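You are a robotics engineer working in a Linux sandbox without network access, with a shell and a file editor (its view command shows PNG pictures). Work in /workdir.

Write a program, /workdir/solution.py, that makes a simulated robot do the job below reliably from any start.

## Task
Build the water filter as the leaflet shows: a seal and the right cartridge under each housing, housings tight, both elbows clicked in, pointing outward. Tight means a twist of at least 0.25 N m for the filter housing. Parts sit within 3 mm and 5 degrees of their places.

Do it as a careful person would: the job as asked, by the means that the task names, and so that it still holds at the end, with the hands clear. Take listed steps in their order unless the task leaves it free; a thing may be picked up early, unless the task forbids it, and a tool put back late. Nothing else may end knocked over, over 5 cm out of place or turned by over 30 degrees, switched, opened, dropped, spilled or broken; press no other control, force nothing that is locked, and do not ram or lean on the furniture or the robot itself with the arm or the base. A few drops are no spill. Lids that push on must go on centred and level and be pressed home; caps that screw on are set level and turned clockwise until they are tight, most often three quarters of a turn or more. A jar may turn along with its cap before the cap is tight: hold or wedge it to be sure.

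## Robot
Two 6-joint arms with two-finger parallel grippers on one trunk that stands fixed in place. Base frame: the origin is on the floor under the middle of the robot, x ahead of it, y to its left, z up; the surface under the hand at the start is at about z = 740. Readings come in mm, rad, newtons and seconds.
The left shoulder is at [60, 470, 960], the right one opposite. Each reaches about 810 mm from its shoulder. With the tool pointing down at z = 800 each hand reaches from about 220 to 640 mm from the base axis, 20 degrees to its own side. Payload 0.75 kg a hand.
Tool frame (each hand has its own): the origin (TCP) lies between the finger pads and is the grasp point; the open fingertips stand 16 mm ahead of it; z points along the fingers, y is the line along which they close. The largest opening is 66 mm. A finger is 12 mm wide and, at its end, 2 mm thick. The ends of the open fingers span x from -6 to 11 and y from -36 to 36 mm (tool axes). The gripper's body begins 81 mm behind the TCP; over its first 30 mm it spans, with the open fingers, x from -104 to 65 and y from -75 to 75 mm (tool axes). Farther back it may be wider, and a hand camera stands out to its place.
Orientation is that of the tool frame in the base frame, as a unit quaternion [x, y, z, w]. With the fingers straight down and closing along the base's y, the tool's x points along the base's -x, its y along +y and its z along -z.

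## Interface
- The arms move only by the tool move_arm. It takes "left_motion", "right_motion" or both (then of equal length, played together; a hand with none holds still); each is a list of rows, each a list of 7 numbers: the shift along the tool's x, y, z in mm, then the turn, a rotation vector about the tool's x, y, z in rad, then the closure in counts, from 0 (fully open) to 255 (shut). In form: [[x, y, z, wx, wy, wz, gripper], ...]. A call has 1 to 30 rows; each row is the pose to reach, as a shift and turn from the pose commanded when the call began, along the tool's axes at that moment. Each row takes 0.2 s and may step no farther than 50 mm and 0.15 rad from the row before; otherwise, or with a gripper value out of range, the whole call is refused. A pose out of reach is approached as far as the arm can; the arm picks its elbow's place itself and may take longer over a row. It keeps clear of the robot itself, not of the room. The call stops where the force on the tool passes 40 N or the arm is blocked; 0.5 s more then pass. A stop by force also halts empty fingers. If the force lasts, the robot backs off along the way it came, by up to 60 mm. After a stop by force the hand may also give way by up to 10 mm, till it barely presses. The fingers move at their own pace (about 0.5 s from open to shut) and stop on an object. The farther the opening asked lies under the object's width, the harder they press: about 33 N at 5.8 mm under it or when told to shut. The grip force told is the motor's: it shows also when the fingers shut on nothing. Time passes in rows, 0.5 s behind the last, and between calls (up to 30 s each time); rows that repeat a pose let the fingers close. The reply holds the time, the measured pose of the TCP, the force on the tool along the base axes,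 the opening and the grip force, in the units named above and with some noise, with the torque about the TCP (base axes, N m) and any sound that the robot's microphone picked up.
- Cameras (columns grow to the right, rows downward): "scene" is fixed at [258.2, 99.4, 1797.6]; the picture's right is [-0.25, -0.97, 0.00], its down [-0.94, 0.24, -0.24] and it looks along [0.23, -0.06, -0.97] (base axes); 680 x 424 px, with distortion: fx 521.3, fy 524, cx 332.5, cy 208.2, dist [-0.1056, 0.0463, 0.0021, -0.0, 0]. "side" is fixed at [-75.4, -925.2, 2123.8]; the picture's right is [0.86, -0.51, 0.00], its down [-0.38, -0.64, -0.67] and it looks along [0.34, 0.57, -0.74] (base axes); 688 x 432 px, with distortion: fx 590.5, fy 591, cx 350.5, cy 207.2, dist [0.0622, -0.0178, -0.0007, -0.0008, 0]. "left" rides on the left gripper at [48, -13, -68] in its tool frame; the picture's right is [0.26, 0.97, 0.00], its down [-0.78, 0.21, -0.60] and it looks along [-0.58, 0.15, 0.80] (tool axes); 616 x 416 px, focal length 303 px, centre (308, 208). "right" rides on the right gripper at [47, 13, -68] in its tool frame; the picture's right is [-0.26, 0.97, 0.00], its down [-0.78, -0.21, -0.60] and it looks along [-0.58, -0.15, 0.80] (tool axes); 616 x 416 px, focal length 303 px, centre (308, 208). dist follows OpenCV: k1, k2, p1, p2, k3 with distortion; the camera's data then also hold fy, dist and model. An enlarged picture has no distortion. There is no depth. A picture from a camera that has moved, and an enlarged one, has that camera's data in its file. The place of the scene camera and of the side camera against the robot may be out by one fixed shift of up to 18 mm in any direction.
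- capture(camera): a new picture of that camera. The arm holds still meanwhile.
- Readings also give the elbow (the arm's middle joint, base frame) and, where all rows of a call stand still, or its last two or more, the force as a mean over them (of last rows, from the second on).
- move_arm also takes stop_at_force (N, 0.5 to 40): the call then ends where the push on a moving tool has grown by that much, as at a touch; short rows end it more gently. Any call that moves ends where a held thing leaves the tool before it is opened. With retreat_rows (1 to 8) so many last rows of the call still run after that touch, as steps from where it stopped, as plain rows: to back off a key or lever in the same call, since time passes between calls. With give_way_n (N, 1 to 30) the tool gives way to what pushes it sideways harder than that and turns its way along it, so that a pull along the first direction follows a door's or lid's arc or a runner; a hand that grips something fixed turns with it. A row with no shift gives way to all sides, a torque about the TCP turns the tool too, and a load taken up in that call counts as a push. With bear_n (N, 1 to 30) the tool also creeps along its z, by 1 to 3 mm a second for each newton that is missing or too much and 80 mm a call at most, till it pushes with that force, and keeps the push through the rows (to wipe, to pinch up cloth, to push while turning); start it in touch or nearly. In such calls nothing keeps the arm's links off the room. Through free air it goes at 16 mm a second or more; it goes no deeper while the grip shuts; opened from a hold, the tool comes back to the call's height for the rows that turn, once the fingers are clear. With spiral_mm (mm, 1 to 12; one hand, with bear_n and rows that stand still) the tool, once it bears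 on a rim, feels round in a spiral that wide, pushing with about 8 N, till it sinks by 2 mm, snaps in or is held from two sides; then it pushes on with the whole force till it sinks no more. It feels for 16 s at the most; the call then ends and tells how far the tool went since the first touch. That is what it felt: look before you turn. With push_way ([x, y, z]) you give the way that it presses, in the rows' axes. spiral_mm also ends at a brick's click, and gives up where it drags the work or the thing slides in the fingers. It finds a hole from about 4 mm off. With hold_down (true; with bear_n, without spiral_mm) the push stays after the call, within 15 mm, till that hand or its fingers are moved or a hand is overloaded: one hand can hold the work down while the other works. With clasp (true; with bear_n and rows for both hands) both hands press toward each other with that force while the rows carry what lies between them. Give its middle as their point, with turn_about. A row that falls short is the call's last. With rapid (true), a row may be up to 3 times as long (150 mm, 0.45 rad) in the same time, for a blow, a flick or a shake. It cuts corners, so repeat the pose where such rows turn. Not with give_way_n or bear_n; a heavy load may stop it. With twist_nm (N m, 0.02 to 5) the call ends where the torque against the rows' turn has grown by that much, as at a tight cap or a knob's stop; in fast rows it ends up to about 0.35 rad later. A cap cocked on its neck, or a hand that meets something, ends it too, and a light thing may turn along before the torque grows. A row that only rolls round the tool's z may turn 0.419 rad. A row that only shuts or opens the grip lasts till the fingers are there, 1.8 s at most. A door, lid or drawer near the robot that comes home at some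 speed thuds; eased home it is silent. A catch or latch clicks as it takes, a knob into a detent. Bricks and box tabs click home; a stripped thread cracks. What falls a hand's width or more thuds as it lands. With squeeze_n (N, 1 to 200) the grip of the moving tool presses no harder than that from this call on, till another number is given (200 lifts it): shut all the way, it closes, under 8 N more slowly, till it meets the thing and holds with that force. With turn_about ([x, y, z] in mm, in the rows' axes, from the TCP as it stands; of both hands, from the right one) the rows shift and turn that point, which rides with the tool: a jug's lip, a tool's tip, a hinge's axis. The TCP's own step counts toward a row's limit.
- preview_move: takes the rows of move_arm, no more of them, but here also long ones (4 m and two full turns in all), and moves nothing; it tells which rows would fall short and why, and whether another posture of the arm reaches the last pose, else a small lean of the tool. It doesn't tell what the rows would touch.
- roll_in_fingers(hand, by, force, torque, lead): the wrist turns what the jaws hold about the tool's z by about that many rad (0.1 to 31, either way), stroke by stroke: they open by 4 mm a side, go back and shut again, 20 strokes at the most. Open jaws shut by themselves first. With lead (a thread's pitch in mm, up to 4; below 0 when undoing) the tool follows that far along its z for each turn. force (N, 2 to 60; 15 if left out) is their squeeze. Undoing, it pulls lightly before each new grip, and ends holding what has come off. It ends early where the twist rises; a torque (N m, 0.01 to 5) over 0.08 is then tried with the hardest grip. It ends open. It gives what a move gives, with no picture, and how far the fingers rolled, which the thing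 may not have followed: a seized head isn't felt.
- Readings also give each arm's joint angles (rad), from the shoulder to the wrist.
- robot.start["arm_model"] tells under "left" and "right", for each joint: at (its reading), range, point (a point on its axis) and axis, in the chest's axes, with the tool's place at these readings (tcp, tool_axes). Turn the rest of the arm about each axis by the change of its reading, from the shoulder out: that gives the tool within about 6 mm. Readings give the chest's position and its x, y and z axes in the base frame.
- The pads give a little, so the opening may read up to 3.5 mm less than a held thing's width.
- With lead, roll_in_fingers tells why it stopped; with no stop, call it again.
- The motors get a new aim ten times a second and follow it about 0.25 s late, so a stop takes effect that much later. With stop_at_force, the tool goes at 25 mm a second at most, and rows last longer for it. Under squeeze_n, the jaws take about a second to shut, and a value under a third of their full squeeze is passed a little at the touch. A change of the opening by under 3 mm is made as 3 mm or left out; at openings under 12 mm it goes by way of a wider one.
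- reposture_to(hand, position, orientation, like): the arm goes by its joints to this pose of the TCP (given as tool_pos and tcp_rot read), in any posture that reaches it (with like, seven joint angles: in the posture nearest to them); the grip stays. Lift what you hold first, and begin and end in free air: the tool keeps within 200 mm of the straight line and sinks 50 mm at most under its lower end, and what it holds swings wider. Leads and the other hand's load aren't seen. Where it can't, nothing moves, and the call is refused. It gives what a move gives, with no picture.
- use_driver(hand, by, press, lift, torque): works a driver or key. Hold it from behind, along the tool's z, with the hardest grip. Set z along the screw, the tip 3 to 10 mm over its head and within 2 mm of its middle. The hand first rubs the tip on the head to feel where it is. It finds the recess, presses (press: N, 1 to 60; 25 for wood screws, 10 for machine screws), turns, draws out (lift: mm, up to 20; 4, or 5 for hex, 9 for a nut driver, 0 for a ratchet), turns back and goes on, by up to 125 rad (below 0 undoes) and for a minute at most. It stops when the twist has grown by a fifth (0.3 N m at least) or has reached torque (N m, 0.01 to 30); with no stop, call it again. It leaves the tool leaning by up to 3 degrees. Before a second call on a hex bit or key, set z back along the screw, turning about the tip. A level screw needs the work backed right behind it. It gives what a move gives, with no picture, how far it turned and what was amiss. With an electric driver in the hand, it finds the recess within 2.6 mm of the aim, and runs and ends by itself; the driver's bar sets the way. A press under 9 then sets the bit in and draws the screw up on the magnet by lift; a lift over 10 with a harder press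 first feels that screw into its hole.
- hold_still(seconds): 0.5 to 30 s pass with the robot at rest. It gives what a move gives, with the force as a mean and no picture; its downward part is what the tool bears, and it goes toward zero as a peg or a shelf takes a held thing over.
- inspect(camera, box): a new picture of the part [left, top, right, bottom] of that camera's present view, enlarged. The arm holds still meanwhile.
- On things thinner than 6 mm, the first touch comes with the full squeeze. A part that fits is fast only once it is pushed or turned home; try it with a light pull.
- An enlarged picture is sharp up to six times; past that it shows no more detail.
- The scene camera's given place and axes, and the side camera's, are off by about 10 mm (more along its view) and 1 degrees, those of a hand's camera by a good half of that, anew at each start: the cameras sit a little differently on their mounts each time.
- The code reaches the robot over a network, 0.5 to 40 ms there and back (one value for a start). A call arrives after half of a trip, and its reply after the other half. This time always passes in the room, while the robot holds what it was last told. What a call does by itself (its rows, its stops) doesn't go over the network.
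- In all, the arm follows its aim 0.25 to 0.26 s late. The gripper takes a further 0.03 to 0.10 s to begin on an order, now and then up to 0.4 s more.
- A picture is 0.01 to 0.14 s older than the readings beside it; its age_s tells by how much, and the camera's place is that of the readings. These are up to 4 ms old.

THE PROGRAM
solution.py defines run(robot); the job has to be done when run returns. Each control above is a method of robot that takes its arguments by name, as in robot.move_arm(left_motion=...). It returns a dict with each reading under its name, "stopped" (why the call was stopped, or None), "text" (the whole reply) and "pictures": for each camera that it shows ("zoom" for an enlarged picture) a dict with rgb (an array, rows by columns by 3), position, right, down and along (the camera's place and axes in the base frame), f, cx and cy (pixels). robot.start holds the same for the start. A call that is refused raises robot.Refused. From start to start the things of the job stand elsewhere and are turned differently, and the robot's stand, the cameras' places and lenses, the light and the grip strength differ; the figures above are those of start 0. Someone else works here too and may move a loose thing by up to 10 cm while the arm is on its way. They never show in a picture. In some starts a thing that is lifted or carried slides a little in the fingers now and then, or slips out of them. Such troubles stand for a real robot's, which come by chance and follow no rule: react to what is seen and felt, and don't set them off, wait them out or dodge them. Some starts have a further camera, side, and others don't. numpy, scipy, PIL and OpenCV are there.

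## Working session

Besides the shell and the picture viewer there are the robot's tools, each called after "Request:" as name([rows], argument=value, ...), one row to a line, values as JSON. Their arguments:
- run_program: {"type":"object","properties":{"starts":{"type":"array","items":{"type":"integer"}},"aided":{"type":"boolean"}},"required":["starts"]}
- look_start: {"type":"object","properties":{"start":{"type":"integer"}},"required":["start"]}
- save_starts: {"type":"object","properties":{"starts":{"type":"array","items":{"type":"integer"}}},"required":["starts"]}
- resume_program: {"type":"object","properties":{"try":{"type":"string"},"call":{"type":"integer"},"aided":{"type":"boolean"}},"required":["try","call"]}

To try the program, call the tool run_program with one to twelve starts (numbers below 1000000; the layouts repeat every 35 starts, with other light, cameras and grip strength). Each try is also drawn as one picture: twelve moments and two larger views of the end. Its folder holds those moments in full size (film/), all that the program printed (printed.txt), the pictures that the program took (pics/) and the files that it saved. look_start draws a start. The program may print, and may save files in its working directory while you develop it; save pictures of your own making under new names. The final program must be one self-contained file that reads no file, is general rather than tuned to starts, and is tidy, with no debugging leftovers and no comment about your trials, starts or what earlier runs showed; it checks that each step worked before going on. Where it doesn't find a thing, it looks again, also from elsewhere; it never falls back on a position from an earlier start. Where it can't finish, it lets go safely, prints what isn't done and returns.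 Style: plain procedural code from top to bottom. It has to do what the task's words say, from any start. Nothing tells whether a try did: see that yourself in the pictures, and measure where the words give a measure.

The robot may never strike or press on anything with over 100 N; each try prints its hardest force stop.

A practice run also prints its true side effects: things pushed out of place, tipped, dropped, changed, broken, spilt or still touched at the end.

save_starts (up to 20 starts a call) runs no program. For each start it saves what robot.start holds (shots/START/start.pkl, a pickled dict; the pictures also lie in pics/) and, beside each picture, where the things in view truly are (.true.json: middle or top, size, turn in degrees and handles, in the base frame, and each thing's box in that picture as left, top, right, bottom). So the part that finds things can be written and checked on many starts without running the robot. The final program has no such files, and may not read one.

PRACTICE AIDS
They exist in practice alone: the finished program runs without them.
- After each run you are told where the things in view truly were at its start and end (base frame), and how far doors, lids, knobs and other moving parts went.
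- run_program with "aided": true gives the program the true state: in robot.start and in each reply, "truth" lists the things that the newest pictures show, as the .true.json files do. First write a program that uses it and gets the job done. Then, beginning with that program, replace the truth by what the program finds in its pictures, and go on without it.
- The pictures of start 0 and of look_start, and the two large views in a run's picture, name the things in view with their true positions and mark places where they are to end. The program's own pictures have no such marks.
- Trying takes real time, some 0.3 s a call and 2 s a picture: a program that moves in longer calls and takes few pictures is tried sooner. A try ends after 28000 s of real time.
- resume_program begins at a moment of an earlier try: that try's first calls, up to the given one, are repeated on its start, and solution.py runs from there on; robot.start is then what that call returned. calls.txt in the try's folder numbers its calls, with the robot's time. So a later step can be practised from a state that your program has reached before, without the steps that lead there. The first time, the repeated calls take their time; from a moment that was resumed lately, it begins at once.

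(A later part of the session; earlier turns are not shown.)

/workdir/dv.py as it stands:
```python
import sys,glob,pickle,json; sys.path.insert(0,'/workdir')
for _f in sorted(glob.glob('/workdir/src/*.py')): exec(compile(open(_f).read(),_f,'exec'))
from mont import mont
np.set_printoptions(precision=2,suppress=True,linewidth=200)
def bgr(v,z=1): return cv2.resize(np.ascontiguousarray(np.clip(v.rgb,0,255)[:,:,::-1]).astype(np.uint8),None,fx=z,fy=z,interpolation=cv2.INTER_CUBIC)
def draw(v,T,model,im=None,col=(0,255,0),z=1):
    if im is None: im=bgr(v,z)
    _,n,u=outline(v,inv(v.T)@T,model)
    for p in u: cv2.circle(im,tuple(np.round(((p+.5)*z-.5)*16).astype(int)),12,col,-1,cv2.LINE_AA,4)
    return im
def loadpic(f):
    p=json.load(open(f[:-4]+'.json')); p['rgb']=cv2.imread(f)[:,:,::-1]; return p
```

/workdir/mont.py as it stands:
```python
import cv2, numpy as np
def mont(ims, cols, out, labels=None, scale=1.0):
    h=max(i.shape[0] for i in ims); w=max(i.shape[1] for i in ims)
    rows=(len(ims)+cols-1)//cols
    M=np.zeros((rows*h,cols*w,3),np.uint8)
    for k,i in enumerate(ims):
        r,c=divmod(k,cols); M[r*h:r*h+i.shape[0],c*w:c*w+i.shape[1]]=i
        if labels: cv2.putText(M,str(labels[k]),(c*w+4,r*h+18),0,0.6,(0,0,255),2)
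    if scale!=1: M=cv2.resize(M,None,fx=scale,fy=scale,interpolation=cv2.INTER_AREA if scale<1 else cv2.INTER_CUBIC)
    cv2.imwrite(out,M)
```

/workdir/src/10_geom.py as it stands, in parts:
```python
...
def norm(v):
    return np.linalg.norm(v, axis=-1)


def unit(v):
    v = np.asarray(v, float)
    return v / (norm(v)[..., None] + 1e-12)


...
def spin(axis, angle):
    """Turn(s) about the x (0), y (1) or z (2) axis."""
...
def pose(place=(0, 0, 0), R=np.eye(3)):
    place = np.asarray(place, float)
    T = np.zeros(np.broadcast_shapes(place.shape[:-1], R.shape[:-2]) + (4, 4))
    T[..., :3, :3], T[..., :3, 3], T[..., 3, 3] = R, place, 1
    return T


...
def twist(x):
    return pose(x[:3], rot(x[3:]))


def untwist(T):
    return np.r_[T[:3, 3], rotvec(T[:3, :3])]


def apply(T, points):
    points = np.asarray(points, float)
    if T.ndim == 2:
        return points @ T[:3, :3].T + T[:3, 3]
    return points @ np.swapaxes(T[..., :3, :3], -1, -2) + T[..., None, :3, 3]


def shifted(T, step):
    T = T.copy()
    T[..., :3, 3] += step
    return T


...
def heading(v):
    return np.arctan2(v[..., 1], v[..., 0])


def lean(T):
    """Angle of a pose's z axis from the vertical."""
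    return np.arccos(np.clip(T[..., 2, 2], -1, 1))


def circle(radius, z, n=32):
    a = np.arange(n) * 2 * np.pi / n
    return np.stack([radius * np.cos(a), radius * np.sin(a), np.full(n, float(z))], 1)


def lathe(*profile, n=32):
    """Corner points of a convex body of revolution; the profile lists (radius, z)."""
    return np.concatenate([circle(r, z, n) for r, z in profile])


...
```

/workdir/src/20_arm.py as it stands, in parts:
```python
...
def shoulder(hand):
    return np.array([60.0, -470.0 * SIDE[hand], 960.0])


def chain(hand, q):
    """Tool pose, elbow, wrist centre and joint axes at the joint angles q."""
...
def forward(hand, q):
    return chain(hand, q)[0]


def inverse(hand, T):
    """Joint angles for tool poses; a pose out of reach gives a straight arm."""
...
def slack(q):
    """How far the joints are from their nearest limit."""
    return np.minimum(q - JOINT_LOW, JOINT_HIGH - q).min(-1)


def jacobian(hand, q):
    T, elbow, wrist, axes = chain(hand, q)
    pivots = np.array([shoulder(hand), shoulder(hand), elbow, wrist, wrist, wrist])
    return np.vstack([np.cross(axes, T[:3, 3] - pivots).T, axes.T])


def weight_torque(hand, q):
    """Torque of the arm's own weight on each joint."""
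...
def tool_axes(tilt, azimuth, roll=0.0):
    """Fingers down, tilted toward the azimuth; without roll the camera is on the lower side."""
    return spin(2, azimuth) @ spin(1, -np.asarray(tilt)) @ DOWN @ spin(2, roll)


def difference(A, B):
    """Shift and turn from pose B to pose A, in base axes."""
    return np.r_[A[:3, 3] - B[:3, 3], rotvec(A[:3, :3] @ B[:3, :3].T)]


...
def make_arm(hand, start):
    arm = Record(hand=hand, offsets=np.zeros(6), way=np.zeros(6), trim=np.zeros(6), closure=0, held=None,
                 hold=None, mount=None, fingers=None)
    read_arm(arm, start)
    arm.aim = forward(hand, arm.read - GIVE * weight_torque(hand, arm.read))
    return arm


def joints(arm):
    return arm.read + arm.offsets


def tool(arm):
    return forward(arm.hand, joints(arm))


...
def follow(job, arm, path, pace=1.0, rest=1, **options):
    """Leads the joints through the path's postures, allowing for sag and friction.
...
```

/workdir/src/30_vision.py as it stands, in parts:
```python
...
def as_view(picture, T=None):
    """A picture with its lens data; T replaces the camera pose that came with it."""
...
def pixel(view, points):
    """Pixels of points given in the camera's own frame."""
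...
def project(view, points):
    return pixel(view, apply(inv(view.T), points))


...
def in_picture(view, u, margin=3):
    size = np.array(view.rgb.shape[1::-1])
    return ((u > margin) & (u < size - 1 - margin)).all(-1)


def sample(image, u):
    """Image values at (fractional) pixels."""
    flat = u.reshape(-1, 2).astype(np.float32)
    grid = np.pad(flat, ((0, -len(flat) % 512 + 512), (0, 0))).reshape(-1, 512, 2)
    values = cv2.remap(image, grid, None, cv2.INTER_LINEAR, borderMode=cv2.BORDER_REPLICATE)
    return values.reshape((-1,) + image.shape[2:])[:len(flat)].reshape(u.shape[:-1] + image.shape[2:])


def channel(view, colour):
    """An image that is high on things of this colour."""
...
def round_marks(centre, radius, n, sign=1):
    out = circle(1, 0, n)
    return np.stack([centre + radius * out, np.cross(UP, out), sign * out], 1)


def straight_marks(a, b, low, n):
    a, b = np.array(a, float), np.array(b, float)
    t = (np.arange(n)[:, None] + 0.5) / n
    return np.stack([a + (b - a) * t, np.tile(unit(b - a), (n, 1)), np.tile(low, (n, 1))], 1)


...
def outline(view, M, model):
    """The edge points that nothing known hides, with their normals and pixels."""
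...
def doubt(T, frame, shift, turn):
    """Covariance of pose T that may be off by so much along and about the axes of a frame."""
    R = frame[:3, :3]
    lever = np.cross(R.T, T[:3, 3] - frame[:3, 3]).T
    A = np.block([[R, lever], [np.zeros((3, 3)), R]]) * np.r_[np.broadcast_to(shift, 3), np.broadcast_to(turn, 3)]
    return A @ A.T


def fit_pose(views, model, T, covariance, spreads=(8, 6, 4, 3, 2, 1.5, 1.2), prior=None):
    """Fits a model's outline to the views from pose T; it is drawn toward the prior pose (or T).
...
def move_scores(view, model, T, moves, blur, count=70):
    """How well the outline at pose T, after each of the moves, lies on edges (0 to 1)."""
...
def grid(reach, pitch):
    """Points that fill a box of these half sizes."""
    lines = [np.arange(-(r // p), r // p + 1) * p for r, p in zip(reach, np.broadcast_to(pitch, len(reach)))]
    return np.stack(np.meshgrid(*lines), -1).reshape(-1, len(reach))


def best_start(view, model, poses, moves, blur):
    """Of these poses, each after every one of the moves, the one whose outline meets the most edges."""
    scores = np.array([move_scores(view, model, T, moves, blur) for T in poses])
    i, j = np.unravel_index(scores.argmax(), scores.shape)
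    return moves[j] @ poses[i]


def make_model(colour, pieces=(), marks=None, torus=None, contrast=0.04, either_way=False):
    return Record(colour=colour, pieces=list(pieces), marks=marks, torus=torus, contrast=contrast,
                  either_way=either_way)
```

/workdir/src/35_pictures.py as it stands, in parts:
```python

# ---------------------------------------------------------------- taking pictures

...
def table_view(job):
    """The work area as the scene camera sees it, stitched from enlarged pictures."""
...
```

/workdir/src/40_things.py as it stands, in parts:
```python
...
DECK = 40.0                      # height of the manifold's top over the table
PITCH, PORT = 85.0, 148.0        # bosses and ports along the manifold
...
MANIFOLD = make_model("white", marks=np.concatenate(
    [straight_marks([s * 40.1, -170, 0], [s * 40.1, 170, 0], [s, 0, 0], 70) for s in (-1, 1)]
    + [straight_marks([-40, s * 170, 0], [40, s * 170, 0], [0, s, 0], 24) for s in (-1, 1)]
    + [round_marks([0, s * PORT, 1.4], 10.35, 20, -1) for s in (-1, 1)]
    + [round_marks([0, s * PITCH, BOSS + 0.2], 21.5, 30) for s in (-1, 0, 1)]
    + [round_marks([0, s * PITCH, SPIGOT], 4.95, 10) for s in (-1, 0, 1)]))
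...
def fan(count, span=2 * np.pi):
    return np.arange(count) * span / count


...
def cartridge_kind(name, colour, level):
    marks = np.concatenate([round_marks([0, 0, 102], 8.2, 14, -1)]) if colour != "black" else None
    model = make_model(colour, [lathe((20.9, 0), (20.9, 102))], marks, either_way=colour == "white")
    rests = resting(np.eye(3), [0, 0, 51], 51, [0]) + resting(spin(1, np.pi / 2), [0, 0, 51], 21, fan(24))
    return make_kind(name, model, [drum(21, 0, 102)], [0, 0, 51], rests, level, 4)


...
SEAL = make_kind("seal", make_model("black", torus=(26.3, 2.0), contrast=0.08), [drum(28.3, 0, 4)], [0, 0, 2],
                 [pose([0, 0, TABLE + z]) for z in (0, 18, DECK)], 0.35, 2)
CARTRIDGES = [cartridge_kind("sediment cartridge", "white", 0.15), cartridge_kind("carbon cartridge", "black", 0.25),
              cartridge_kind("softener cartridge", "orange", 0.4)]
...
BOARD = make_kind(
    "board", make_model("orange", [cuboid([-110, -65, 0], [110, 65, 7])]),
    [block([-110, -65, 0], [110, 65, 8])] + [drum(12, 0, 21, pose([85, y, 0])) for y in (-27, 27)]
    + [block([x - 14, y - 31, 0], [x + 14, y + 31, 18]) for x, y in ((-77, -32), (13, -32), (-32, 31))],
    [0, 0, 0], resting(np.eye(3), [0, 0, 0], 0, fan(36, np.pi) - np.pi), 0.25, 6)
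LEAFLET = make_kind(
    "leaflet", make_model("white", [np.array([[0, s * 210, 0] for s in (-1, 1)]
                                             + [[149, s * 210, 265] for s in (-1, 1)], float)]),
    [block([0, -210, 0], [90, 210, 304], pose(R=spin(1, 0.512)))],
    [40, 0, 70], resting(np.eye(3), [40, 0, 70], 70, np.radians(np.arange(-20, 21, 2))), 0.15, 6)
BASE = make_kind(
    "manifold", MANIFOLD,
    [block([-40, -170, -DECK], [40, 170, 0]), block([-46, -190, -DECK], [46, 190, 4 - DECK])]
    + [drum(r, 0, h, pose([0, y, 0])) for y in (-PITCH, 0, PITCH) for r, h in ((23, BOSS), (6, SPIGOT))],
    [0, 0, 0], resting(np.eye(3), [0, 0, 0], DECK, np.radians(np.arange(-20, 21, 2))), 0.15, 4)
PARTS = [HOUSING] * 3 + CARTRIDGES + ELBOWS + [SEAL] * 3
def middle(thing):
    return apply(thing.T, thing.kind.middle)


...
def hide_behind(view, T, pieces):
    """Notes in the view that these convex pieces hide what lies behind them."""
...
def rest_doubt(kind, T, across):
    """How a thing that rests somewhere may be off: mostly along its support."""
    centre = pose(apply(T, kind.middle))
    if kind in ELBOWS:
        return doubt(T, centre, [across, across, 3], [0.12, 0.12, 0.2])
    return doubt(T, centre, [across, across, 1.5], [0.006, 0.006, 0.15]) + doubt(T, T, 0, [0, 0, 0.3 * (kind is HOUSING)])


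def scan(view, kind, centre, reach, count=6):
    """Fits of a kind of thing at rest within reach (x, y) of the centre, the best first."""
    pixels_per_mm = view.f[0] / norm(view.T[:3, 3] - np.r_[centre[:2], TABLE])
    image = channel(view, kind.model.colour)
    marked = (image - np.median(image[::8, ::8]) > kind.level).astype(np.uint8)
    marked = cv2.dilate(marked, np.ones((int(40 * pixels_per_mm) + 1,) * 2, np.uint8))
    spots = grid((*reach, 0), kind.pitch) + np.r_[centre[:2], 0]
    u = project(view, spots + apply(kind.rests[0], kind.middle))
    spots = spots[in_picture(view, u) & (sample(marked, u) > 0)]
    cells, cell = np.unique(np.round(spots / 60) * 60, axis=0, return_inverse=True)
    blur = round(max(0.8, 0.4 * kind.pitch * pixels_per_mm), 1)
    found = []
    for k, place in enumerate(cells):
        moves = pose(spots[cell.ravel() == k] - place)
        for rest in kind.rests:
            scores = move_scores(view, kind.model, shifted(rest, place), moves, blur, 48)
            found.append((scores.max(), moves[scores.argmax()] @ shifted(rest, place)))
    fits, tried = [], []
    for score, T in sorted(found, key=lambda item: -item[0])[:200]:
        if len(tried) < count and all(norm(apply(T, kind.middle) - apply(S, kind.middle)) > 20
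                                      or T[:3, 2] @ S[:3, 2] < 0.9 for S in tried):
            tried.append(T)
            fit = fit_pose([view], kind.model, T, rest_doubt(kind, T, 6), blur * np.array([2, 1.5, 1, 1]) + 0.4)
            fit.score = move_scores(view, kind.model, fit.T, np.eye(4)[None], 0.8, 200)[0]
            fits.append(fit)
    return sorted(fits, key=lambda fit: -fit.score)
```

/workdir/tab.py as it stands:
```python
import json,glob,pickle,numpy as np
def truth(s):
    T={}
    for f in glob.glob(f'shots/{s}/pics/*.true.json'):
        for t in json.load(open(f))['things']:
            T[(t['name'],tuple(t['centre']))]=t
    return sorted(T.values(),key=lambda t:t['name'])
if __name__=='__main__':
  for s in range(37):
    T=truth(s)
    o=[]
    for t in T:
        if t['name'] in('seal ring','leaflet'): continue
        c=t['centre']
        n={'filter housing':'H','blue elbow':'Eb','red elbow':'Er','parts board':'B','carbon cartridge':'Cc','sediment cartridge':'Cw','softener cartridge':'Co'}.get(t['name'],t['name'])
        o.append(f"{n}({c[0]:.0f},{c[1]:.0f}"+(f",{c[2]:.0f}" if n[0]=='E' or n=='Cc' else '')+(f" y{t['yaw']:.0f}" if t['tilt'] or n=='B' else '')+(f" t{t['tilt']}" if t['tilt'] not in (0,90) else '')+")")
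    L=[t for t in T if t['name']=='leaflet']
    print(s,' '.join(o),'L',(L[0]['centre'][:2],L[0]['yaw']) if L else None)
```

View /workdir/v/a.png

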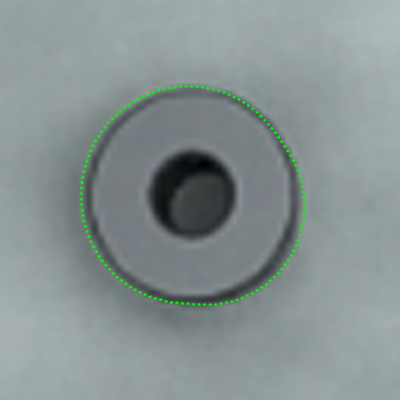

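```bash
cd /workdir && python - <<'E'
s=open('src/40_things.py').read()
s=s.replace('''    marks = np.concatenate([round_marks([0, 0, 102], 8.2, 14, -1)]) if colour != "black" else None
    model = make_model(colour, [lathe((20.9, 0), (20.9, 102))], marks, either_way=colour == "white")
''','''    bore = round_marks([0, 0, 102], 8.2, 24, 1 if colour == "black" else -1)
    model = make_model(colour, [lathe((20.9, 0), (20.9, 102))], bore, either_way=colour == "white")
''')
s=s.replace('''cartridge_kind("sediment cartridge", "white", 0.15), cartridge_kind("carbon cartridge", "black", 0.25)''','''cartridge_kind("sediment cartridge", "white", 0.25), cartridge_kind("carbon cartridge", "black", 0.15)''')
s=s.replace("[pose([0, 0, TABLE + z]) for z in (0, 18, DECK)]","[pose([0, 0, TABLE])]")
a=s.index('def scan(')
s=s[:a]+'''def ground(fixtures, points):
    """Height over the table of the flat top that lies under each point."""
    height = np.zeros(len(points))
    for fixture in fixtures:
        for part in fixture.kind.blocks:
            T = fixture.T @ part.T
            if not part.is_round and lean(T) < 0.1:
                over = (np.abs(apply(inv(T), points))[:, :2] < part.half[:2] + 3).all(1)
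                height = np.maximum(height, over * (T[2, 3] + part.half[2] - TABLE))
    return height


def likeness(view, kind, T):
    """How much the view looks like this kind of thing at pose T, by outline and by colour (0 to 1)."""
    score = move_scores(view, kind.model, T, np.eye(4)[None], 0.8, 200)[0]
    _, _, u = outline(view, inv(view.T) @ T, kind.model)
    if len(u) < 12:
        return 0.0
    if kind.model.pieces:
        image = channel(view, kind.model.colour)
        inside = np.concatenate([u + share * (u.mean(0) - u) for share in (0.15, 0.3, 0.5)])
        tint = np.percentile(sample(image, inside), 75) - np.median(image[::8, ::8])
        score *= np.clip(tint / kind.level, 0, 1)
    return score


def scan(view, kind, centre, reach, fixtures=(), count=8):
    """Fits of a kind of thing at rest within reach (x, y) of the centre, the best first."""
    pixels_per_mm = view.f[0] / norm(view.T[:3, 3] - np.r_[centre[:2], TABLE])
    image = channel(view, kind.model.colour)
    marked = (image - np.median(image[::8, ::8]) > kind.level).astype(np.uint8)
    marked = cv2.dilate(marked, np.ones((int(50 * pixels_per_mm) + 1,) * 2, np.uint8))
    spots = grid((*reach, 0), kind.pitch) + np.r_[centre[:2], 0]
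    u = project(view, spots + apply(kind.rests[0], kind.middle))
    spots = spots[in_picture(view, u) & (sample(marked, u) > 0)]
    spots[:, 2] = ground(fixtures, spots)
    cells, cell = np.unique(np.round(spots / 60) * 60, axis=0, return_inverse=True)
    blur = round(max(0.8, 0.4 * kind.pitch * pixels_per_mm), 1)
    found = []
    for k, place in enumerate(cells):
        moves = pose(spots[cell.ravel() == k] - place)
        for rest in kind.rests:
            scores = move_scores(view, kind.model, shifted(rest, place), moves, blur, 48)
            found.append((scores.max(), moves[scores.argmax()] @ shifted(rest, place)))
    fits, tried = [], []
    for _, T in sorted(found, key=lambda item: -item[0])[:300]:
        if len(tried) < count and all(norm(apply(T, kind.middle) - apply(S, kind.middle)) > 25
                                      or np.trace(T[:3, :3] @ S[:3, :3].T) < 2.5 for S in tried):
            tried.append(T)
            fit = fit_pose([view], kind.model, T, rest_doubt(kind, T, 6), blur * np.array([2, 1.5, 1, 1]) + 0.4)
            fit.score = likeness(view, kind, fit.T)
            fits.append(fit)
    return sorted(fits, key=lambda fit: -fit.score)
'''
open('src/40_things.py','w').write(s)
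E
cat > src/50_room.py <<'E'


# ---------------------------------------------------------------- room for the arms

PAD = 3.0  # the pads' middle along the tool's x


def finger_section(z, opening, side):
    """Corners of a finger's cross section at the tool's z."""
    back = 15.5 - z
    xs = (max(-1.5 - 0.342 * back, -32), min(8.4 + 0.26 * back + 0.7 * max(back - 55, 0), 40))
    ys = (0.09 * back, min(1.5 + 0.52 * back, 33))
    return np.array([[x, side * (opening / 2 + y), z] for x in xs for y in ys])


def finger_model(opening):
    """The edges of the two fingers that stand out in their own camera's picture."""
    marks = []
    for side in (-1, 1):
        tip, root = finger_section(15.5, opening, side), finger_section(-28, opening, side)
        marks += [straight_marks(tip[0], root[0], [0, -side, 0], 36)[1:],
                  straight_marks(tip[3], root[3], [1, 0, 0], 36)[1:],
                  straight_marks(tip[0], tip[2], [0, -side, 0], 14)[1:-1]]
    return make_model("black", marks=np.concatenate(marks), contrast=0.1)


def finger_points(opening):
    sections = [finger_section(z, opening, side) for side in (-1, 1) for z in (15.5, 8, -2, -14, -28, -44, -60, -76)]
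    return np.concatenate([np.vstack([s, (s[1] + s[3]) / 2]) for s in sections])


GRIPPER_BALLS = np.array(
    [[x, y, -100, 21] for x in (-14, 18) for y in (-58, -29, 0, 29, 58)]
    + [[-50, 0, -108, 22], [-80, 0, -108, 30], [-90, 0, -135, 30], [57, 0, -76, 30], [35, 0, -100, 18],
       [0, 0, -135, 38], [0, 0, -170, 38], [0, 0, -200, 38]], float)


def arm_balls(hand, q):
    """Centres and radii of balls that cover the gripper's body and the arm's links."""
    T, elbow, wrist, _ = chain(hand, q)
    links = [wrist + t * (elbow - wrist) for t in np.linspace(0.15, 1, 7)]
    links += [elbow + t * (shoulder(hand) - elbow) for t in np.linspace(0.2, 0.8, 4)]
    centres = np.concatenate([apply(T, GRIPPER_BALLS[:, :3]), np.stack(links, -2)], -2)
    return centres, np.r_[GRIPPER_BALLS[:, 3], np.full(len(links), 45.0)]


def surface_points(kind):
    """Points spread over a thing's blocks, in its own frame."""
    points = []
    for part in kind.blocks:
        levels = np.linspace(-part.half[2], part.half[2], int(part.half[2] / 15) + 2)
        points.append(apply(part.T, lathe(*[(part.half[0], z) for z in levels], n=8)))
    return np.concatenate(points)


def obstacles(job, but=()):
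    """The blocks, in the base frame, of everything known that no hand holds."""
    held = [arm.held for arm in job.arms.values()]
    return [Record(T=thing.T @ part.T, half=part.half, is_round=part.is_round)
            for thing in job.fixtures + job.parts if thing.T is not None and not any(thing is t for t in [*but, *held])
            for part in thing.kind.blocks]


def clearance(blocks, points, radii=0.0):
    """For each set of balls or points (..., n, 3), its least distance from the blocks and the table."""
    radii = np.broadcast_to(radii, points.shape[-2])
    sets = points.reshape((-1,) + points.shape[-2:]).astype(np.float32)
    least = np.minimum((sets[..., 2] - TABLE - radii).min(1), 60)
    low, high = (sets - radii[:, None]).min(1), (sets + radii[:, None]).max(1)
    for part in blocks:
        extent = np.abs(part.T[:3, :3]) @ part.half + 40
        near = ((low < part.T[:3, 3] + extent) & (high > part.T[:3, 3] - extent)).all(1) & (least > -5)
        if near.any():
            own = np.abs(apply(inv(part.T), sets[near]))
            if part.is_round:
                beyond = np.stack([np.hypot(own[..., 0], own[..., 1]) - part.half[0], own[..., 2] - part.half[2]], -1)
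            else:
                beyond = own - part.half
            distance = norm(np.maximum(beyond, 0)) + np.minimum(beyond.max(-1), 0)
            least[near] = np.minimum(least[near], (distance - radii).min(1))
    return least.reshape(points.shape[:-2])


def other_arm(job, arm):
    return next(other for other in job.arms.values() if other is not arm)


def travel_room(job, arm, q):
    """Clearance of the arm and its load in these postures."""
    T = forward(arm.hand, q)
    own = finger_points(arm.width)
    if arm.held:
        own = np.vstack([own, apply(arm.hold, surface_points(arm.held.kind))])
    centres, radii = arm_balls(arm.hand, q)
    points, radii = np.concatenate([apply(T, own), centres], -2), np.r_[np.zeros(len(own)), radii]
    other = other_arm(job, arm)
    theirs, their_radii = arm_balls(other.hand, joints(other))
    theirs, their_radii = np.vstack([theirs, apply(tool(other), [0, 0, -30])]), np.r_[their_radii, 60]
    apart = (norm(points[..., None, :] - theirs) - radii[:, None] - their_radii).min((-1, -2))
    return np.minimum(clearance(obstacles(job), points, radii), apart - 15)


def parked(hand):
    return inverse(hand, pose([270, -620 * SIDE[hand], 1100], tool_axes(0, -0.6 * SIDE[hand])))


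def route(job, arm, goal):
    """Postures that lead to the goal posture with room all along, or None."""
    start = joints(arm)

    def raised(q, height):
        T = shifted(forward(arm.hand, q), height * UP)
        while inverse(arm.hand, T)[2] < JOINT_LOW[2]:
            T = shifted(T, 10 * unit(shoulder(arm.hand) - T[:3, 3]))
        via = inverse(arm.hand, T)
        return via if slack(via) > 0 and np.abs(via - q)[3:].max() < 1 else q - [0, height / 500, 0, 0, 0, 0]

    heights = (0, 60, 120, 200, 280)
    ways = [[raised(start, a)] * (a > 0) + [raised(goal, b)] * (b > 0) + [goal]
            for a, b in sorted(((a, b) for a in heights for b in heights), key=sum)]
    ways += [[raised(start, h), parked(arm.hand), raised(goal, h), goal] for h in heights[1:]]
    at_ends = travel_room(job, arm, np.array([start, goal]))
    best = (-np.inf, None)
    for way in ways:
        path = np.concatenate([np.linspace(a, b, int(np.abs(b - a) @ [25, 25, 20, 9, 9, 4]) + 2)
                               for a, b in zip([start] + way, way)])
        places = forward(arm.hand, path)[:, :3, 3]
        gone = np.r_[0, np.cumsum(norm(np.diff(places, axis=0)) + 60 * np.abs(np.diff(path, axis=0)).max(1))]
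        wanted = np.minimum(np.minimum(at_ends[0] - 2 + 0.15 * gone, at_ends[1] - 2 + 0.15 * (gone[-1] - gone)), 35)
        spare = (travel_room(job, arm, path) - wanted).min()
        if spare >= 0:
            return way
        best = max(best, (spare, way), key=lambda item: item[0])
    return best[1] if best[0] > -8 else None


def travel(job, arm, goal):
    """Takes the arm to a posture by a free way; tells whether it got there."""
    way = route(job, arm, goal)
    if way is None:
        return False
    arm.trim = np.zeros(6)
    return follow(job, arm, way, pace=0.7 if arm.held else 1.0, rest=2) is None
E
cat > src/60_calibration.py <<'E'


# ---------------------------------------------------------------- calibration

def masked(job, view, but=()):
    """Notes in the view what the arms and the known things, but these, hide."""
    view.hidden = np.full(view.rgb.shape[:2], 1e4, np.float32)
    for thing in job.parts + [f for f in job.fixtures if f.kind is LEAFLET]:
        if thing.T is not None and not any(thing is t for t in but):
            hide_behind(view, thing.T, thing.kind.model.pieces)
    for arm in job.arms.values():
        T = tool(arm)
        for side in (-1, 1):
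            sections = [finger_section(z, arm.width, side) for z in (15.5, -15, -30, -40, -47, -54, -61, -68, -76)]
            hide_behind(view, T, [np.vstack(pair) for pair in zip(sections, sections[1:])])
        centres, radii = arm_balls(arm.hand, joints(arm))
        for centre, radius in zip(apply(inv(view.T), centres), radii):
            if centre[2] > 3 * radius:
                u = np.clip(pixel(view, centre), -5000, 5000).astype(int)
                cv2.circle(view.hidden, u.tolist(), int(1.2 * radius * view.f[0] / centre[2]), float(centre[2]), -1)
    return view


def hand_view(job, arm):
    picture = job.robot.capture(camera=arm.hand)["pictures"][arm.hand]
    return as_view(picture, tool(arm) @ arm.mount)


def find_mount(arm, view):
    """Measures from the fingers' edges in a view how the camera sits on the gripper."""
    model, place = finger_model(arm.width), np.eye(4)
    view = Record(**{**vars(view), "T": arm.nominal_mount, "hidden": None})
    covariance = doubt(place, view.T, 6, 0.01)
    starts = [best_start(view, model, [place], pose(grid((18, 18, 4), 2) + [0, 0, z]), 3) for z in (-12, -4, 4, 12)]
    fit = max((fit_pose([view], model, T, covariance, prior=place) for T in starts), key=lambda fit: fit.share)
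    if fit.share > max(0.7, arm.mount_share):
        arm.mount_share = fit.share
        arm.mount = arm.finger_mount = inv(fit.T) @ view.T


def find_manifold_in(job, view):
    """Fit of the manifold in a hand camera's view, or None."""
    T, eye = job.manifold.T, view.T[:3, 3]
    turns = Rotation.from_rotvec(grid((0.2, 0.2, 0.08), (0.012, 0.012, 0.04)) @ view.T[:3, :3].T).as_matrix()
    starts = [T, best_start(view, MANIFOLD, [T], pose(eye - turns @ eye, turns), 2.0)]
    fit = max((fit_pose([view], MANIFOLD, S, doubt(S, view.T, 30, 0.08), (12, 10, 8, 6, 4, 3, 2, 1.5, 1.2, 1.2))
               for S in starts), key=lambda fit: fit.share * fit.count)
    return fit if fit.share > 0.7 and fit.count > 110 else None


def calibrate(job):
    """Solves for the manifold's place, the joints' offsets and the mounts from all sightings."""
    arms = list(job.arms.values())
    start = job.manifold.T

    def unpack(x):
        manifold = pose(start[:3, 3] + x[:3], spin(2, x[3]) @ start[:3, :3])
        return manifold, {arm.hand: (y[:6], arm.finger_mount @ twist(y[6:]))
                          for arm, y in zip(arms, x[4:].reshape(2, 12))}

    def errors(x):
        manifold, own = unpack(x)
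        rows = [x / spread]
        for s in job.sightings:
            offsets, mount = own[s.hand]
            rows.append(s.weight @ difference(forward(s.hand, s.read + offsets) @ mount @ s.manifold, manifold))
        return np.concatenate(rows)

    spread = np.r_[30, 30, ZS, 0.02, np.tile(np.repeat([0.04, 0.7, 0.004], [6, 3, 3]), 2)]
    x = np.zeros(28)
    for _ in range(3):
        e = errors(x)
        J = np.stack([(errors(x + step) - e) * 1e3 for step in np.diag(spread * 1e-3)], 1)
        x -= spread * np.linalg.lstsq(J, e, rcond=None)[0]
    manifold, own = unpack(x)
    for arm in arms:
        arm.offsets, arm.mount = own[arm.hand]
    move = manifold @ inv(start)
    job.scene = move @ job.scene
    for thing in job.fixtures + job.parts:
        if thing.T is not None:
            thing.T = move @ thing.T
    return x, errors(x)[28:].reshape(-1, 6)


ZS = 0.01


def sight_manifold(job, arm):
    """Takes a picture of the manifold and adds it to the calibration; tells whether that worked."""
    view = hand_view(job, arm)
    if arm.mount_share < 0.95:
        find_mount(arm, view)
        view.T = tool(arm) @ arm.mount
    fit = find_manifold_in(job, masked(job, view))
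    if fit is None:
        return False
    covariance = 0.5 * np.linalg.inv(fit.info) + doubt(fit.T, tool(arm), 0.35, 0.002)
    job.sightings.append(Record(hand=arm.hand, read=arm.read, manifold=inv(view.T) @ fit.T,
                                weight=np.linalg.inv(np.linalg.cholesky(covariance))))
    job.last = calibrate(job), fit, view
    return True


def viewpoints(job, arm, target, distances, tilts, room=30):
    """Reachable postures in which the hand camera has the target just over the fingertips."""
    toward = heading(target - shoulder(arm.hand))
    R = np.array([tool_axes(tilt, toward + swing, roll) for tilt in tilts for swing in np.linspace(-1.2, 1.2, 7)
                  for roll in fan(4)])
    ahead = arm.mount[:3, :3] @ unit([0, -0.38, 1])
    T = np.concatenate([pose(target - R @ (arm.mount[:3, 3] + d * ahead), R) for d in distances])
    q = inverse(arm.hand, T)
    q = q[slack(q) > 0.1]
    return q[travel_room(job, arm, q) > room] if len(q) else q


def calibrate_arm(job, arm, count=6):
    """Looks at the manifold from postures as unlike each other as can be."""
    taken = []
    for _ in range(2 * count):
        seen = sum(s.hand == arm.hand for s in job.sightings)
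        if seen >= count:
            break
        target = apply(job.manifold.T, [0, -30 * SIDE[arm.hand], 0])
        if seen:
            q = viewpoints(job, arm, target, (200, 260, 320), (0.15, 0.5, 0.85))
        else:
            q = viewpoints(job, arm, target, (340, 380), (0.3, 0.5), 55)
        if seen:
            choice = q[norm((q[:, None] - taken) * [2, 2, 2, 1, 1.5, 0.5]).min(1).argmax()]
        else:
            choice = q[np.argsort(np.abs(q[:, 3]) + np.abs(q[:, 5]))[3 * len(taken) % len(q)]]
        taken.append(choice)
        if travel(job, arm, choice - arm.offsets * 0):
            sight_manifold(job, arm)
    return sum(s.hand == arm.hand for s in job.sightings) >= count - 1
E
cat > src/65_survey.py <<'E'


# ---------------------------------------------------------------- survey of the table

def make_job(robot):
    job = Record(robot=robot, arms={hand: make_arm(hand, robot.start) for hand in SIDE}, sightings=[], scene=None,
                 manifold=Record(kind=BASE, T=None), parts=[Record(kind=kind, T=None, done=False) for kind in PARTS])
    job.fixtures = [job.manifold, Record(kind=LEAFLET, T=None), Record(kind=BOARD, T=None)]
    for arm in job.arms.values():
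        view = as_view(robot.start["pictures"][arm.hand])
        arm.nominal_mount = arm.finger_mount = arm.mount = inv(tool(arm)) @ view.T
        arm.mount_share = 0.0
        find_mount(arm, view)
    return job


def park(job, arm):
    return np.abs(joints(arm) - parked(arm.hand)).max() < 0.15 or travel(job, arm, parked(arm.hand))


def find_manifold(job, view):
    """Finds the manifold in the scene camera's view, and sets that camera's pose by it."""
    fits = scan(view, BASE, [500, 0], (160, 260), count=3)
    if not fits or fits[0].score < 0.4:
        return False
    T = pose([*fits[0].T[:2, 3], TABLE + DECK], spin(2, heading(fits[0].T[:3, 0])))
    fit = fit_pose([view], MANIFOLD, T, doubt(T, view.T, 15, 0.015), (4, 3, 2, 1.5, 1.2, 1.2))
    job.scene = view.T = T @ inv(fit.T) @ view.T
    ports = [sample(channel(view, "red"), project(view, apply(T, circle(8, 1.4) + [0, y, 0]))).mean()
             for y in (PORT, -PORT)]
    job.manifold.T = T @ pose(R=spin(2, np.pi * (ports[0] < ports[1])))
    return True


def search(job, view, things):
    """Looks in a view for these things, all over the table."""
    for thing in things:
        thing.T = None
    for thing in things:
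        masked(job, view)
        known = [f for f in job.fixtures if f.T is not None and thing.kind not in (BOARD, LEAFLET)]
        twins = [middle(t) for t in job.parts if t.kind is thing.kind and t.T is not None]
        fits = [fit for fit in scan(view, thing.kind, job.manifold.T[:3, 3] + [50, 0, 0], (370, 640), known)
                if all(norm(apply(fit.T, thing.kind.middle) - twin) > 30 for twin in twins)]
        thing.scores = [round(f.score, 2) for f in fits if norm(f.T[:3, 3] - fits[0].T[:3, 3]) > 30][:1] + [round(fits[0].score, 2)] if fits else []
        if fits and fits[0].score > 0.4:
            thing.T = fits[0].T
E
cat > t13.py <<'E'
from dv import *
import time
from tab import truth
def test(f,s):
    v=pickle.load(open(f,'rb')); v.rgb=v.rgb.astype(np.float32); t0=time.time(); v.channels={}
    st=pickle.load(open(f'shots/{s%35}/start.pkl','rb'))
    job=make_job(Record(start=st))
    for a in job.arms.values(): a.read=parked(a.hand)
    print([round(a.mount_share,2) for a in job.arms.values()],find_manifold(job,v)); search(job,v,job.fixtures[1:]+job.parts)
    im=draw(v,job.manifold.T,MANIFOLD); v.hidden=None
    print(s,round(time.time()-t0),' '.join(f'{t.kind.name[:4]}{[float(x) for x in t.scores]}' for t in job.fixtures[1:]+job.parts))
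    for t in job.fixtures+job.parts:
        if t.T is not None: draw(v,t.T,t.kind.model,im,(0,0,255))
    return im,job
if __name__=='__main__':
  R=[test(f'runs/010_start{s}/tv.pkl',s) for s in(0,25)]
  mont([r[0] for r in R],2,'v/a.png',scale=.8); pickle.dump([(r[1].manifold.T,[t.T for t in r[1].fixtures+r[1].parts]) for r in R],open('j.pkl','wb'))
  job=R[0][1]
  for arm in job.arms.values():
    t0=time.time(); q=viewpoints(job,arm,job.manifold.T[:3,3],(200,260,320),(.15,.5,.85)); print(len(q),time.time()-t0)
    print(len(viewpoints(job,arm,job.manifold.T[:3,3],(340,380),(.3,.5),55)))
    for x in q[::20]: t0=time.time(); w=route(job,arm,x); print(x,len(w),round(time.time()-t0,2))
E
python t13.py
```

```text
[0.0, 0.0] True
0 30 leaf[0.52, 0.84] boar[0.37, 0.74] hous[0.64, 0.66] hous[0.62, 0.64] hous[0.45, 0.62] sedi[0.52, 0.68] carb[0.39, 0.5] soft[0.27, 0.76] red [0.61] blue[0.52] seal[0.73, 0.73] seal[0.71, 0.73] seal[0.19, 0.71]
[0.0, 0.0] True
25 29 leaf[0.49, 0.84] boar[0.39, 0.74] hous[0.67, 0.67] hous[0.64, 0.67] hous[0.42, 0.64] sedi[0.52, 0.69] carb[0.69, 0.8] soft[0.27, 0.75] red [0.33, 0.71] blue[0.32, 0.69] seal[0.76, 0.76] seal[0.75, 0.76] seal[0.16, 0.75]
139 0.023511171340942383
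71
[ 0.77  0.92  0.62  0.11  1.5  -0.87] 1 0.03
[0.62 0.65 1.25 0.5  1.02 0.34] 1 0.02
[ 0.45  0.65  1.54  1.08  0.91 -1.86] 2 0.03
[ 0.5   0.85  0.74  0.5   1.53 -1.55] 1 0.03
[ 1.17  0.93  0.59 -0.5   1.6   1.52] 1 0.03
[ 0.83  0.67  0.71 -0.06  1.62 -1.18] 1 0.03
[ 1.13  0.35  1.42 -0.48  1.17 -0.33] 1 0.02
105 0.015214920043945312
59
[ 1.09  0.75  1.08 -0.48  1.08  1.2 ] 1 0.03
[ 1.22  0.71  1.39 -1.03  0.93 -1.39] 1 0.03
[ 0.99  0.41  1.49 -0.33  0.82 -0.88] 1 0.02
[ 1.12  0.31  1.99 -1.36  0.49  0.23] 1 0.02
[ 0.95  0.29  1.49 -0.05  0.87  1.68] 1 0.02
[0.53 0.2  1.87 1.02 0.64 1.68] 1 0.02
```

```bash
cd /workdir && python - <<'E'
from dv import *
st=pickle.load(open('shots/0/start.pkl','rb')); job=make_job(Record(start=st)); I=[]
for h,arm in job.arms.items():
    view=as_view(st['pictures'][h],arm.nominal_mount); model=finger_model(arm.width); place=np.eye(4)
    for z in(-12,-4,4,12):
        T=best_start(view, model, [place], pose(grid((18, 18, 4), 2) + [0, 0, z]), 3)
        f=fit_pose([view], model, T, doubt(place, view.T, 6, 0.01), prior=place); print(T[:3,3],untwist(f.T),f.share,f.count)
    I.append(draw(view,f.T,model))
mont(I,2,'v/a.png')
E
```

```text
[ 2.  0. -8.] [ 2.8  -0.05 -5.29  0.   -0.   -0.  ] 0.6842105263157895 104
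[ 2.  0. -8.] [ 2.8  -0.05 -5.29  0.   -0.   -0.  ] 0.6842105263157895 104
[4. 0. 0.] [ 2.8  -0.05 -5.29  0.   -0.   -0.  ] 0.6907894736842105 105
[-6.  8. 10.] [ 0.21  2.34 -1.25  0.    0.   -0.01] 0.3987341772151899 63
[ 4.  0. -8.] [ 4.89 -0.47 -3.05  0.   -0.    0.  ] 0.6513157894736842 99
[ 4.  0. -4.] [ 4.89 -0.47 -3.05  0.   -0.    0.  ] 0.6513157894736842 99
[ 2. -2.  0.] [ 4.89 -0.47 -3.05  0.   -0.    0.  ] 0.6513157894736842 99
[ 0. -6.  8.] [ 1.69 -4.01  3.1  -0.    0.    0.  ] 0.38509316770186336 62
```

```bash
cd /workdir && sed -i 's/min(8.4 + 0.26 \* back + 0.7 \* max(back - 55, 0), 40)/min(8.4 + 0.209 * back + 0.7 * max(back - 55, 0), 38)/; s/min(1.5 + 0.52 \* back, 33)/min(1.5 + 0.418 * back, 31)/' src/50_room.py && python - <<'E'
from dv import *
print([[round(float(a.mount_share),2) for a in make_job(Record(start=pickle.load(open(f'shots/{s}/start.pkl','rb')))).arms.values()] for s in range(40)])
E
cat > solution.py <<'E'
import sys; sys.path.insert(0,'/workdir')
from dv import *
import dv,time
def run(robot):
    job=make_job(robot); log=[]; dv.LOG=[]
    _send=dv.send
    def send(job,arm,aims,**o):
        r=_send(job,arm,aims,**o); dv.LOG.append(dict(hand=arm.hand,order=inverse(arm.hand,aims[-1]),read=arm.read,way=arm.way.copy(),f=r[arm.hand+'_wrist_force'],t=r[arm.hand+'_wrist_torque'],stopped=r['stopped'])); assert len(dv.LOG)<100; return r
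    dv.send=send
    for arm in job.arms.values(): follow(job,arm,[joints(arm)-[0,.25,0,0,0,0],parked(arm.hand)])
    v=table_view(job); pickle.dump(Record(**{**vars(v),'rgb':v.rgb.astype(np.uint8)}),open('tv.pkl','wb'))
    assert find_manifold(job,v); search(job,v,job.fixtures[1:]+job.parts)
    _s=dv.sight_manifold
    def sight(job,arm):
        ok=_s(job,arm); log.append((arm.hand,ok,job.last if ok else None)); 
        if not ok: print('no sight',arm.hand)
        return ok
    dv.sight_manifold=sight
    for arm in job.arms.values():
        assert calibrate_arm(job,arm); park(job,arm)
    x,e=job.last[0]; print('man',job.manifold.T[:3,3],'res',np.abs(e).max(),e.std())
    for a in job.arms.values(): print(a.offsets*1000,untwist(inv(a.finger_mount)@a.mount)*[1,1,1,1e3,1e3,1e3])
    for l in log:
        if l[2]: l[2][2].channels={}; l[2][2].rgb=l[2][2].rgb.astype(np.uint8)
    job.robot=None; job.last=None
    pickle.dump((job,log,dv.LOG),open('log.pkl','wb'))
E
```

```text
[[0.97, 1.0], [0.95, 1.0], [1.0, 1.0], [1.0, 1.0], [0.99, 1.0], [1.0, 0.99], [1.0, 0.99], [1.0, 1.0], [1.0, 1.0], [1.0, 1.0], [1.0, 1.0], [1.0, 1.0], [0.95, 1.0], [1.0, 0.99], [0.97, 1.0], [1.0, 1.0], [0.99, 1.0], [1.0, 0.99], [1.0, 1.0], [1.0, 1.0], [0.99, 1.0], [0.99, 1.0], [1.0, 1.0], [1.0, 1.0], [0.96, 1.0], [1.0, 1.0], [0.94, 1.0], [0.98, 1.0], [1.0, 0.99], [1.0, 1.0], [1.0, 1.0], [0.99, 1.0], [1.0, 0.99], [1.0, 1.0], [1.0, 1.0], [0.97, 0.99], [1.0, 0.97], [1.0, 0.99], [1.0, 1.0], [1.0, 0.99]]
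```

Request:
run_program(starts=[0,2,32])

```text
start 0: the program ran to its end; ended at 118 s after 38 calls; force stops 0; side effects: none; picture: runs/011_start0/film.png
truly, at the start (base frame, mm): seal ring middle [608.0, -218.0, 760.0], turned -101.0 degrees; sediment cartridge middle [345.0, 411.0, 791.0], turned 98.0 degrees; seal ring middle [590.0, -307.0, 760.0], turned -101.0 degrees; carbon cartridge middle [299.0, 122.0, 791.0], turned 134.0 degrees; seal ring middle [661.0, -274.0, 760.0], turned -101.0 degrees; softener cartridge middle [462.0, 309.0, 791.0], turned 166.0 degrees; filter housing middle [585.0, 73.0, 769.0], turned 110.0 degrees; filter housing middle [566.0, 261.0, 811.0], turned -72.0 degrees; filter housing middle [584.0, 397.0, 769.0], turned -106.0 degrees; red elbow middle [475.0, -287.0, 749.0], turned -68.0 degrees; blue elbow middle [454.0, -206.0, 750.0], turned 124.0 degrees; parts board middle [625.0, -300.0, 750.0], turned -101.0 degrees; leaflet middle [754.0, 63.0, 873.0], turned -88.0 degrees
truly, at the end (base frame, mm): seal ring middle [608.0, -218.0, 760.0], turned -101.0 degrees; sediment cartridge middle [345.0, 411.0, 791.0], turned 98.0 degrees; seal ring middle [590.0, -307.0, 760.0], turned -101.0 degrees; carbon cartridge middle [299.0, 122.0, 791.0], turned 134.0 degrees; seal ring middle [661.0, -274.0, 760.0], turned -101.0 degrees; softener cartridge middle [462.0, 309.0, 791.0], turned 166.0 degrees; filter housing middle [585.0, 73.0, 769.0], turned 110.0 degrees; filter housing middle [566.0, 261.0, 811.0], turned -72.0 degrees; filter housing middle [584.0, 397.0, 769.0], turned -106.0 degrees; red elbow middle [475.0, -287.0, 749.0], turned -68.0 degrees; blue elbow middle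 [454.0, -206.0, 750.0], turned 124.0 degrees
man [478.14   1.6  780.  ] res 2.67388141107444 0.8902256093191099
[ 21.01   5.17 -10.04 -55.58  18.19 -43.64] [-0.61  0.27  0.7   5.14  0.6   2.19]
[-13.41  -4.23   1.07  42.35   7.6   15.75] [0.   0.42 0.63 6.12 1.22 1.07]

start 2: the program ran to its end; ended at 132 s after 44 calls; force stops 0; side effects: none; picture: runs/011_start2/film.png
truly, at the start (base frame, mm): seal ring middle [518.0, -154.0, 760.0], turned -95.0 degrees; sediment cartridge middle [414.0, 430.0, 791.0], turned -160.0 degrees; seal ring middle [511.0, -244.0, 760.0], turned -95.0 degrees; carbon cartridge middle [447.0, 352.0, 791.0], turned 170.0 degrees; seal ring middle [577.0, -204.0, 760.0], turned -95.0 degrees; softener cartridge middle [540.0, 444.0, 791.0], turned -165.0 degrees; filter housing middle [586.0, 123.0, 769.0], turned -67.0 degrees; filter housing middle [620.0, 389.0, 811.0], turned -95.0 degrees; filter housing middle [689.0, 386.0, 769.0], turned -65.0 degrees; red elbow middle [384.0, -290.0, 749.0], turned 143.0 degrees; blue elbow middle [519.0, -392.0, 749.0], turned -69.0 degrees
truly, at the end (base frame, mm): seal ring middle [518.0, -154.0, 760.0], turned -95.0 degrees; sediment cartridge middle [414.0, 430.0, 791.0], turned -160.0 degrees; seal ring middle [511.0, -244.0, 760.0], turned -95.0 degrees; carbon cartridge middle [447.0, 352.0, 791.0], turned 170.0 degrees; seal ring middle [577.0, -204.0, 760.0], turned -95.0 degrees; softener cartridge middle [540.0, 444.0, 791.0], turned -165.0 degrees; filter housing middle [586.0, 123.0, 769.0], turned -67.0 degrees; filter housing middle [620.0, 389.0, 811.0], turned -95.0 degrees; filter housing middle [689.0, 386.0, 769.0], turned -65.0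 degrees; red elbow middle [384.0, -290.0, 749.0], turned 143.0 degrees; blue elbow middle [519.0, -392.0, 749.0], turned -69.0 degrees
no sight right
man [482.52 100.11 780.  ] res 1.6988418480874667 0.5922749288002177
[ 15.64  -3.99   6.99 -38.37 -26.26  93.78] [-0.14  0.39  0.72  5.05  0.16 -0.97]
[ -0.63  -1.15   0.63   0.14 -11.4   12.51] [ 0.33  0.27  1.03  4.92 -2.75 -2.5 ]

start 32: the program ran to its end; ended at 115 s after 38 calls; force stops 0; side effects: none; picture: runs/011_start32/film.png
truly, at the start (base frame, mm): seal ring middle [535.0, -360.0, 760.0], turned -90.0 degrees; sediment cartridge middle [560.0, 279.0, 791.0], turned 93.0 degrees; seal ring middle [535.0, -450.0, 760.0], turned -90.0 degrees; carbon cartridge middle [486.0, 216.0, 791.0], turned 115.0 degrees; seal ring middle [598.0, -405.0, 760.0], turned -90.0 degrees; softener cartridge middle [487.0, 291.0, 791.0], turned 81.0 degrees; filter housing middle [626.0, 145.0, 769.0], turned -33.0 degrees; filter housing middle [656.0, 275.0, 811.0], turned -86.0 degrees; filter housing middle [667.0, 416.0, 769.0], turned 177.0 degrees; red elbow middle [584.0, -549.0, 756.0], turned -49.0 degrees; blue elbow middle [719.0, -427.0, 749.0], turned -100.0 degrees; parts board middle [568.0, -437.0, 750.0], turned -90.0 degrees
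truly, at the end (base frame, mm): seal ring middle [535.0, -360.0, 760.0], turned -90.0 degrees; sediment cartridge middle [560.0, 279.0, 791.0], turned 93.0 degrees; seal ring middle [535.0, -450.0, 760.0], turned -90.0 degrees; carbon cartridge middle [486.0, 216.0, 791.0], turned 115.0 degrees; seal ring middle [598.0, -405.0, 760.0], turned -90.0 degrees; softener cartridge middle [487.0, 291.0, 791.0], turned 81.0 degrees; filter housing middle [626.0, 145.0, 769.0], turned -33.0 degrees; filter housing middle [656.0, 275.0, 811.0], turned -86.0 degrees; filter housing middle [667.0, 416.0, 769.0], turned 177.0 degrees; red elbow middle [584.0, -549.0, 756.0], turned -49.0 degrees; blue elbow middle [719.0, -427.0, 749.0], turned -100.0 degrees
man [528.38 -47.06 780.  ] res 3.0915342858076427 0.8037887648512131
[-38.05  -5.73   4.67  81.58  35.36  20.67] [-0.43  0.4   0.13  0.62  2.13  2.22]
[-2.78 -0.92 -1.35 23.76 -3.92 60.67] [-0.59  0.36  0.24  2.53 -0.25  1.73]
```

```bash
cd /workdir && cat > t14.py <<'E'
from dv import *
import dv,re
src=open('src/60_calibration.py').read().replace("[0.04, 0.7, 0.004]","[0.05, MS, MR]")
exec(src,vars(dv)); D=[]
for MS,MR,ZS in((2,.01,.01),(0.7,.003,4)):
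  dv.MS,dv.MR,dv.ZS=MS,MR,ZS; X=[]
  for f in sorted(glob.glob('runs/011_*/log.pkl')):
    job,log,LOG=pickle.load(open(f,'rb')); x,e=dv.calibrate(job); 
    print(job.manifold.T[:3,3],e.std().round(2),[ (l[2][1].count,round(float(l[2][1].share),2)) for l in log if l[2]][:4])
    for a in job.arms.values():
        d=untwist(a.finger_mount@inv(a.mount))*[1,1,1,1e3,1e3,1e3]; X.append(d); print('   ',a.hand,d)
    if MS==2: D+=[dict(l,run=f) for l in LOG]
  print(np.mean(X,0),np.std(X,0))
D=[d for d in D if not d['stopped']]
E_=np.array([d['order']-d['read'] for d in D])*1000; W=np.array([weight_torque(d['hand'],d['read']) for d in D]); Y=np.array([d['way'] for d in D])
TAU=np.array([jacobian(d['hand'],d['read']).T@np.r_[np.array(d['f'])/1000,d['t']] for d in D])
for j in range(6):
    A=np.c_[W[:,j],Y[:,j],np.ones(len(D))]; c=np.linalg.lstsq(A,E_[:,j],rcond=None)[0]
    B=np.c_[W[:,j],TAU[:,j],np.ones(len(D))]; c2=np.linalg.lstsq(B,E_[:,j],rcond=None)[0]
    print(j,c,(E_[:,j]-A@c).std().round(2),'|',c2,(E_[:,j]-B@c2).std().round(2),'tau/way',np.median(TAU[:,j]*Y[:,j]).round(3),W[:,j].std().round(2))
E
python t14.py
```

```text
[478.19   1.56 780.  ] 0.88 [(245, 0.84), (252, 0.84), (276, 0.82), (262, 0.85)]
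    left [ 0.55  0.55 -0.75  0.72 -6.1  -2.52]
    right [ 0.42  0.11 -0.51  3.79 -6.15 -0.67]
[482.91 100.35 780.  ] 0.57 [(262, 0.91), (297, 0.94), (223, 0.81), (287, 0.83)]
    left [ 0.58 -0.04 -0.61 -1.97 -5.24  3.54]
    right [ 0.72  0.03 -1.44 -2.39 -6.32 -0.01]
[528.33 -47.02 780.  ] 0.8 [(238, 0.84), (275, 0.81), (291, 0.87), (266, 0.88)]
    left [ 0.47  0.21  0.24  3.04 -1.75  0.13]
    right [ 0.12  0.8  -0.08  2.07 -2.48 -3.15]
[ 0.48  0.28 -0.53  0.88 -4.67 -0.44] [0.18 0.3  0.53 2.36 1.85 2.16]
[478.18   1.59 779.71] 0.9 [(245, 0.84), (252, 0.84), (276, 0.82), (262, 0.85)]
    left [ 0.39  0.45 -0.72  0.39 -5.05 -0.69]
    right [ 0.29 -0.05 -0.58  2.9  -5.13 -0.02]
[482.75 100.2  778.92] 0.57 [(262, 0.91), (297, 0.94), (223, 0.81), (287, 0.83)]
    left [ 0.3   0.04 -0.84 -1.81 -4.12  0.33]
    right [ 0.49 -0.   -1.03 -2.16 -5.39  0.22]
[528.41 -47.07 779.77] 0.81 [(238, 0.84), (275, 0.81), (291, 0.87), (266, 0.88)]
    left [ 0.39  0.13  0.07  2.67 -1.3  -0.3 ]
    right [ 0.05  0.63 -0.15  1.39 -2.07 -0.76]
[ 0.32  0.2  -0.54  0.56 -3.84 -0.2 ] [0.14 0.25 0.39 1.99 1.59 0.42]
0 [ 0.    4.42 -1.22] 3.35 | [ 0.   -0.64 -1.82] 5.48 tau/way -0.117 0.0
1 [-2.98 10.18  2.39] 6.81 | [ -0.35  -4.19 -13.47] 10.16 tau/way -0.109 2.39
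2 [-2.2   6.5  -3.42] 6.5 | [-2.42 -2.91 -1.66] 6.11 tau/way -2.078 0.37
3 [-16.76   1.79   0.67] 5.13 | [-19.44   3.6    0.05] 5.28 tau/way 0.091 0.25
4 [-11.48   1.08   1.95] 3.73 | [-11.24  -0.12   1.95] 3.87 tau/way 0.027 0.16
5 [-24.59   5.06  -1.68] 6.51 | [  3.32 -58.98  -1.02] 5.74 tau/way -0.089 0.02
```

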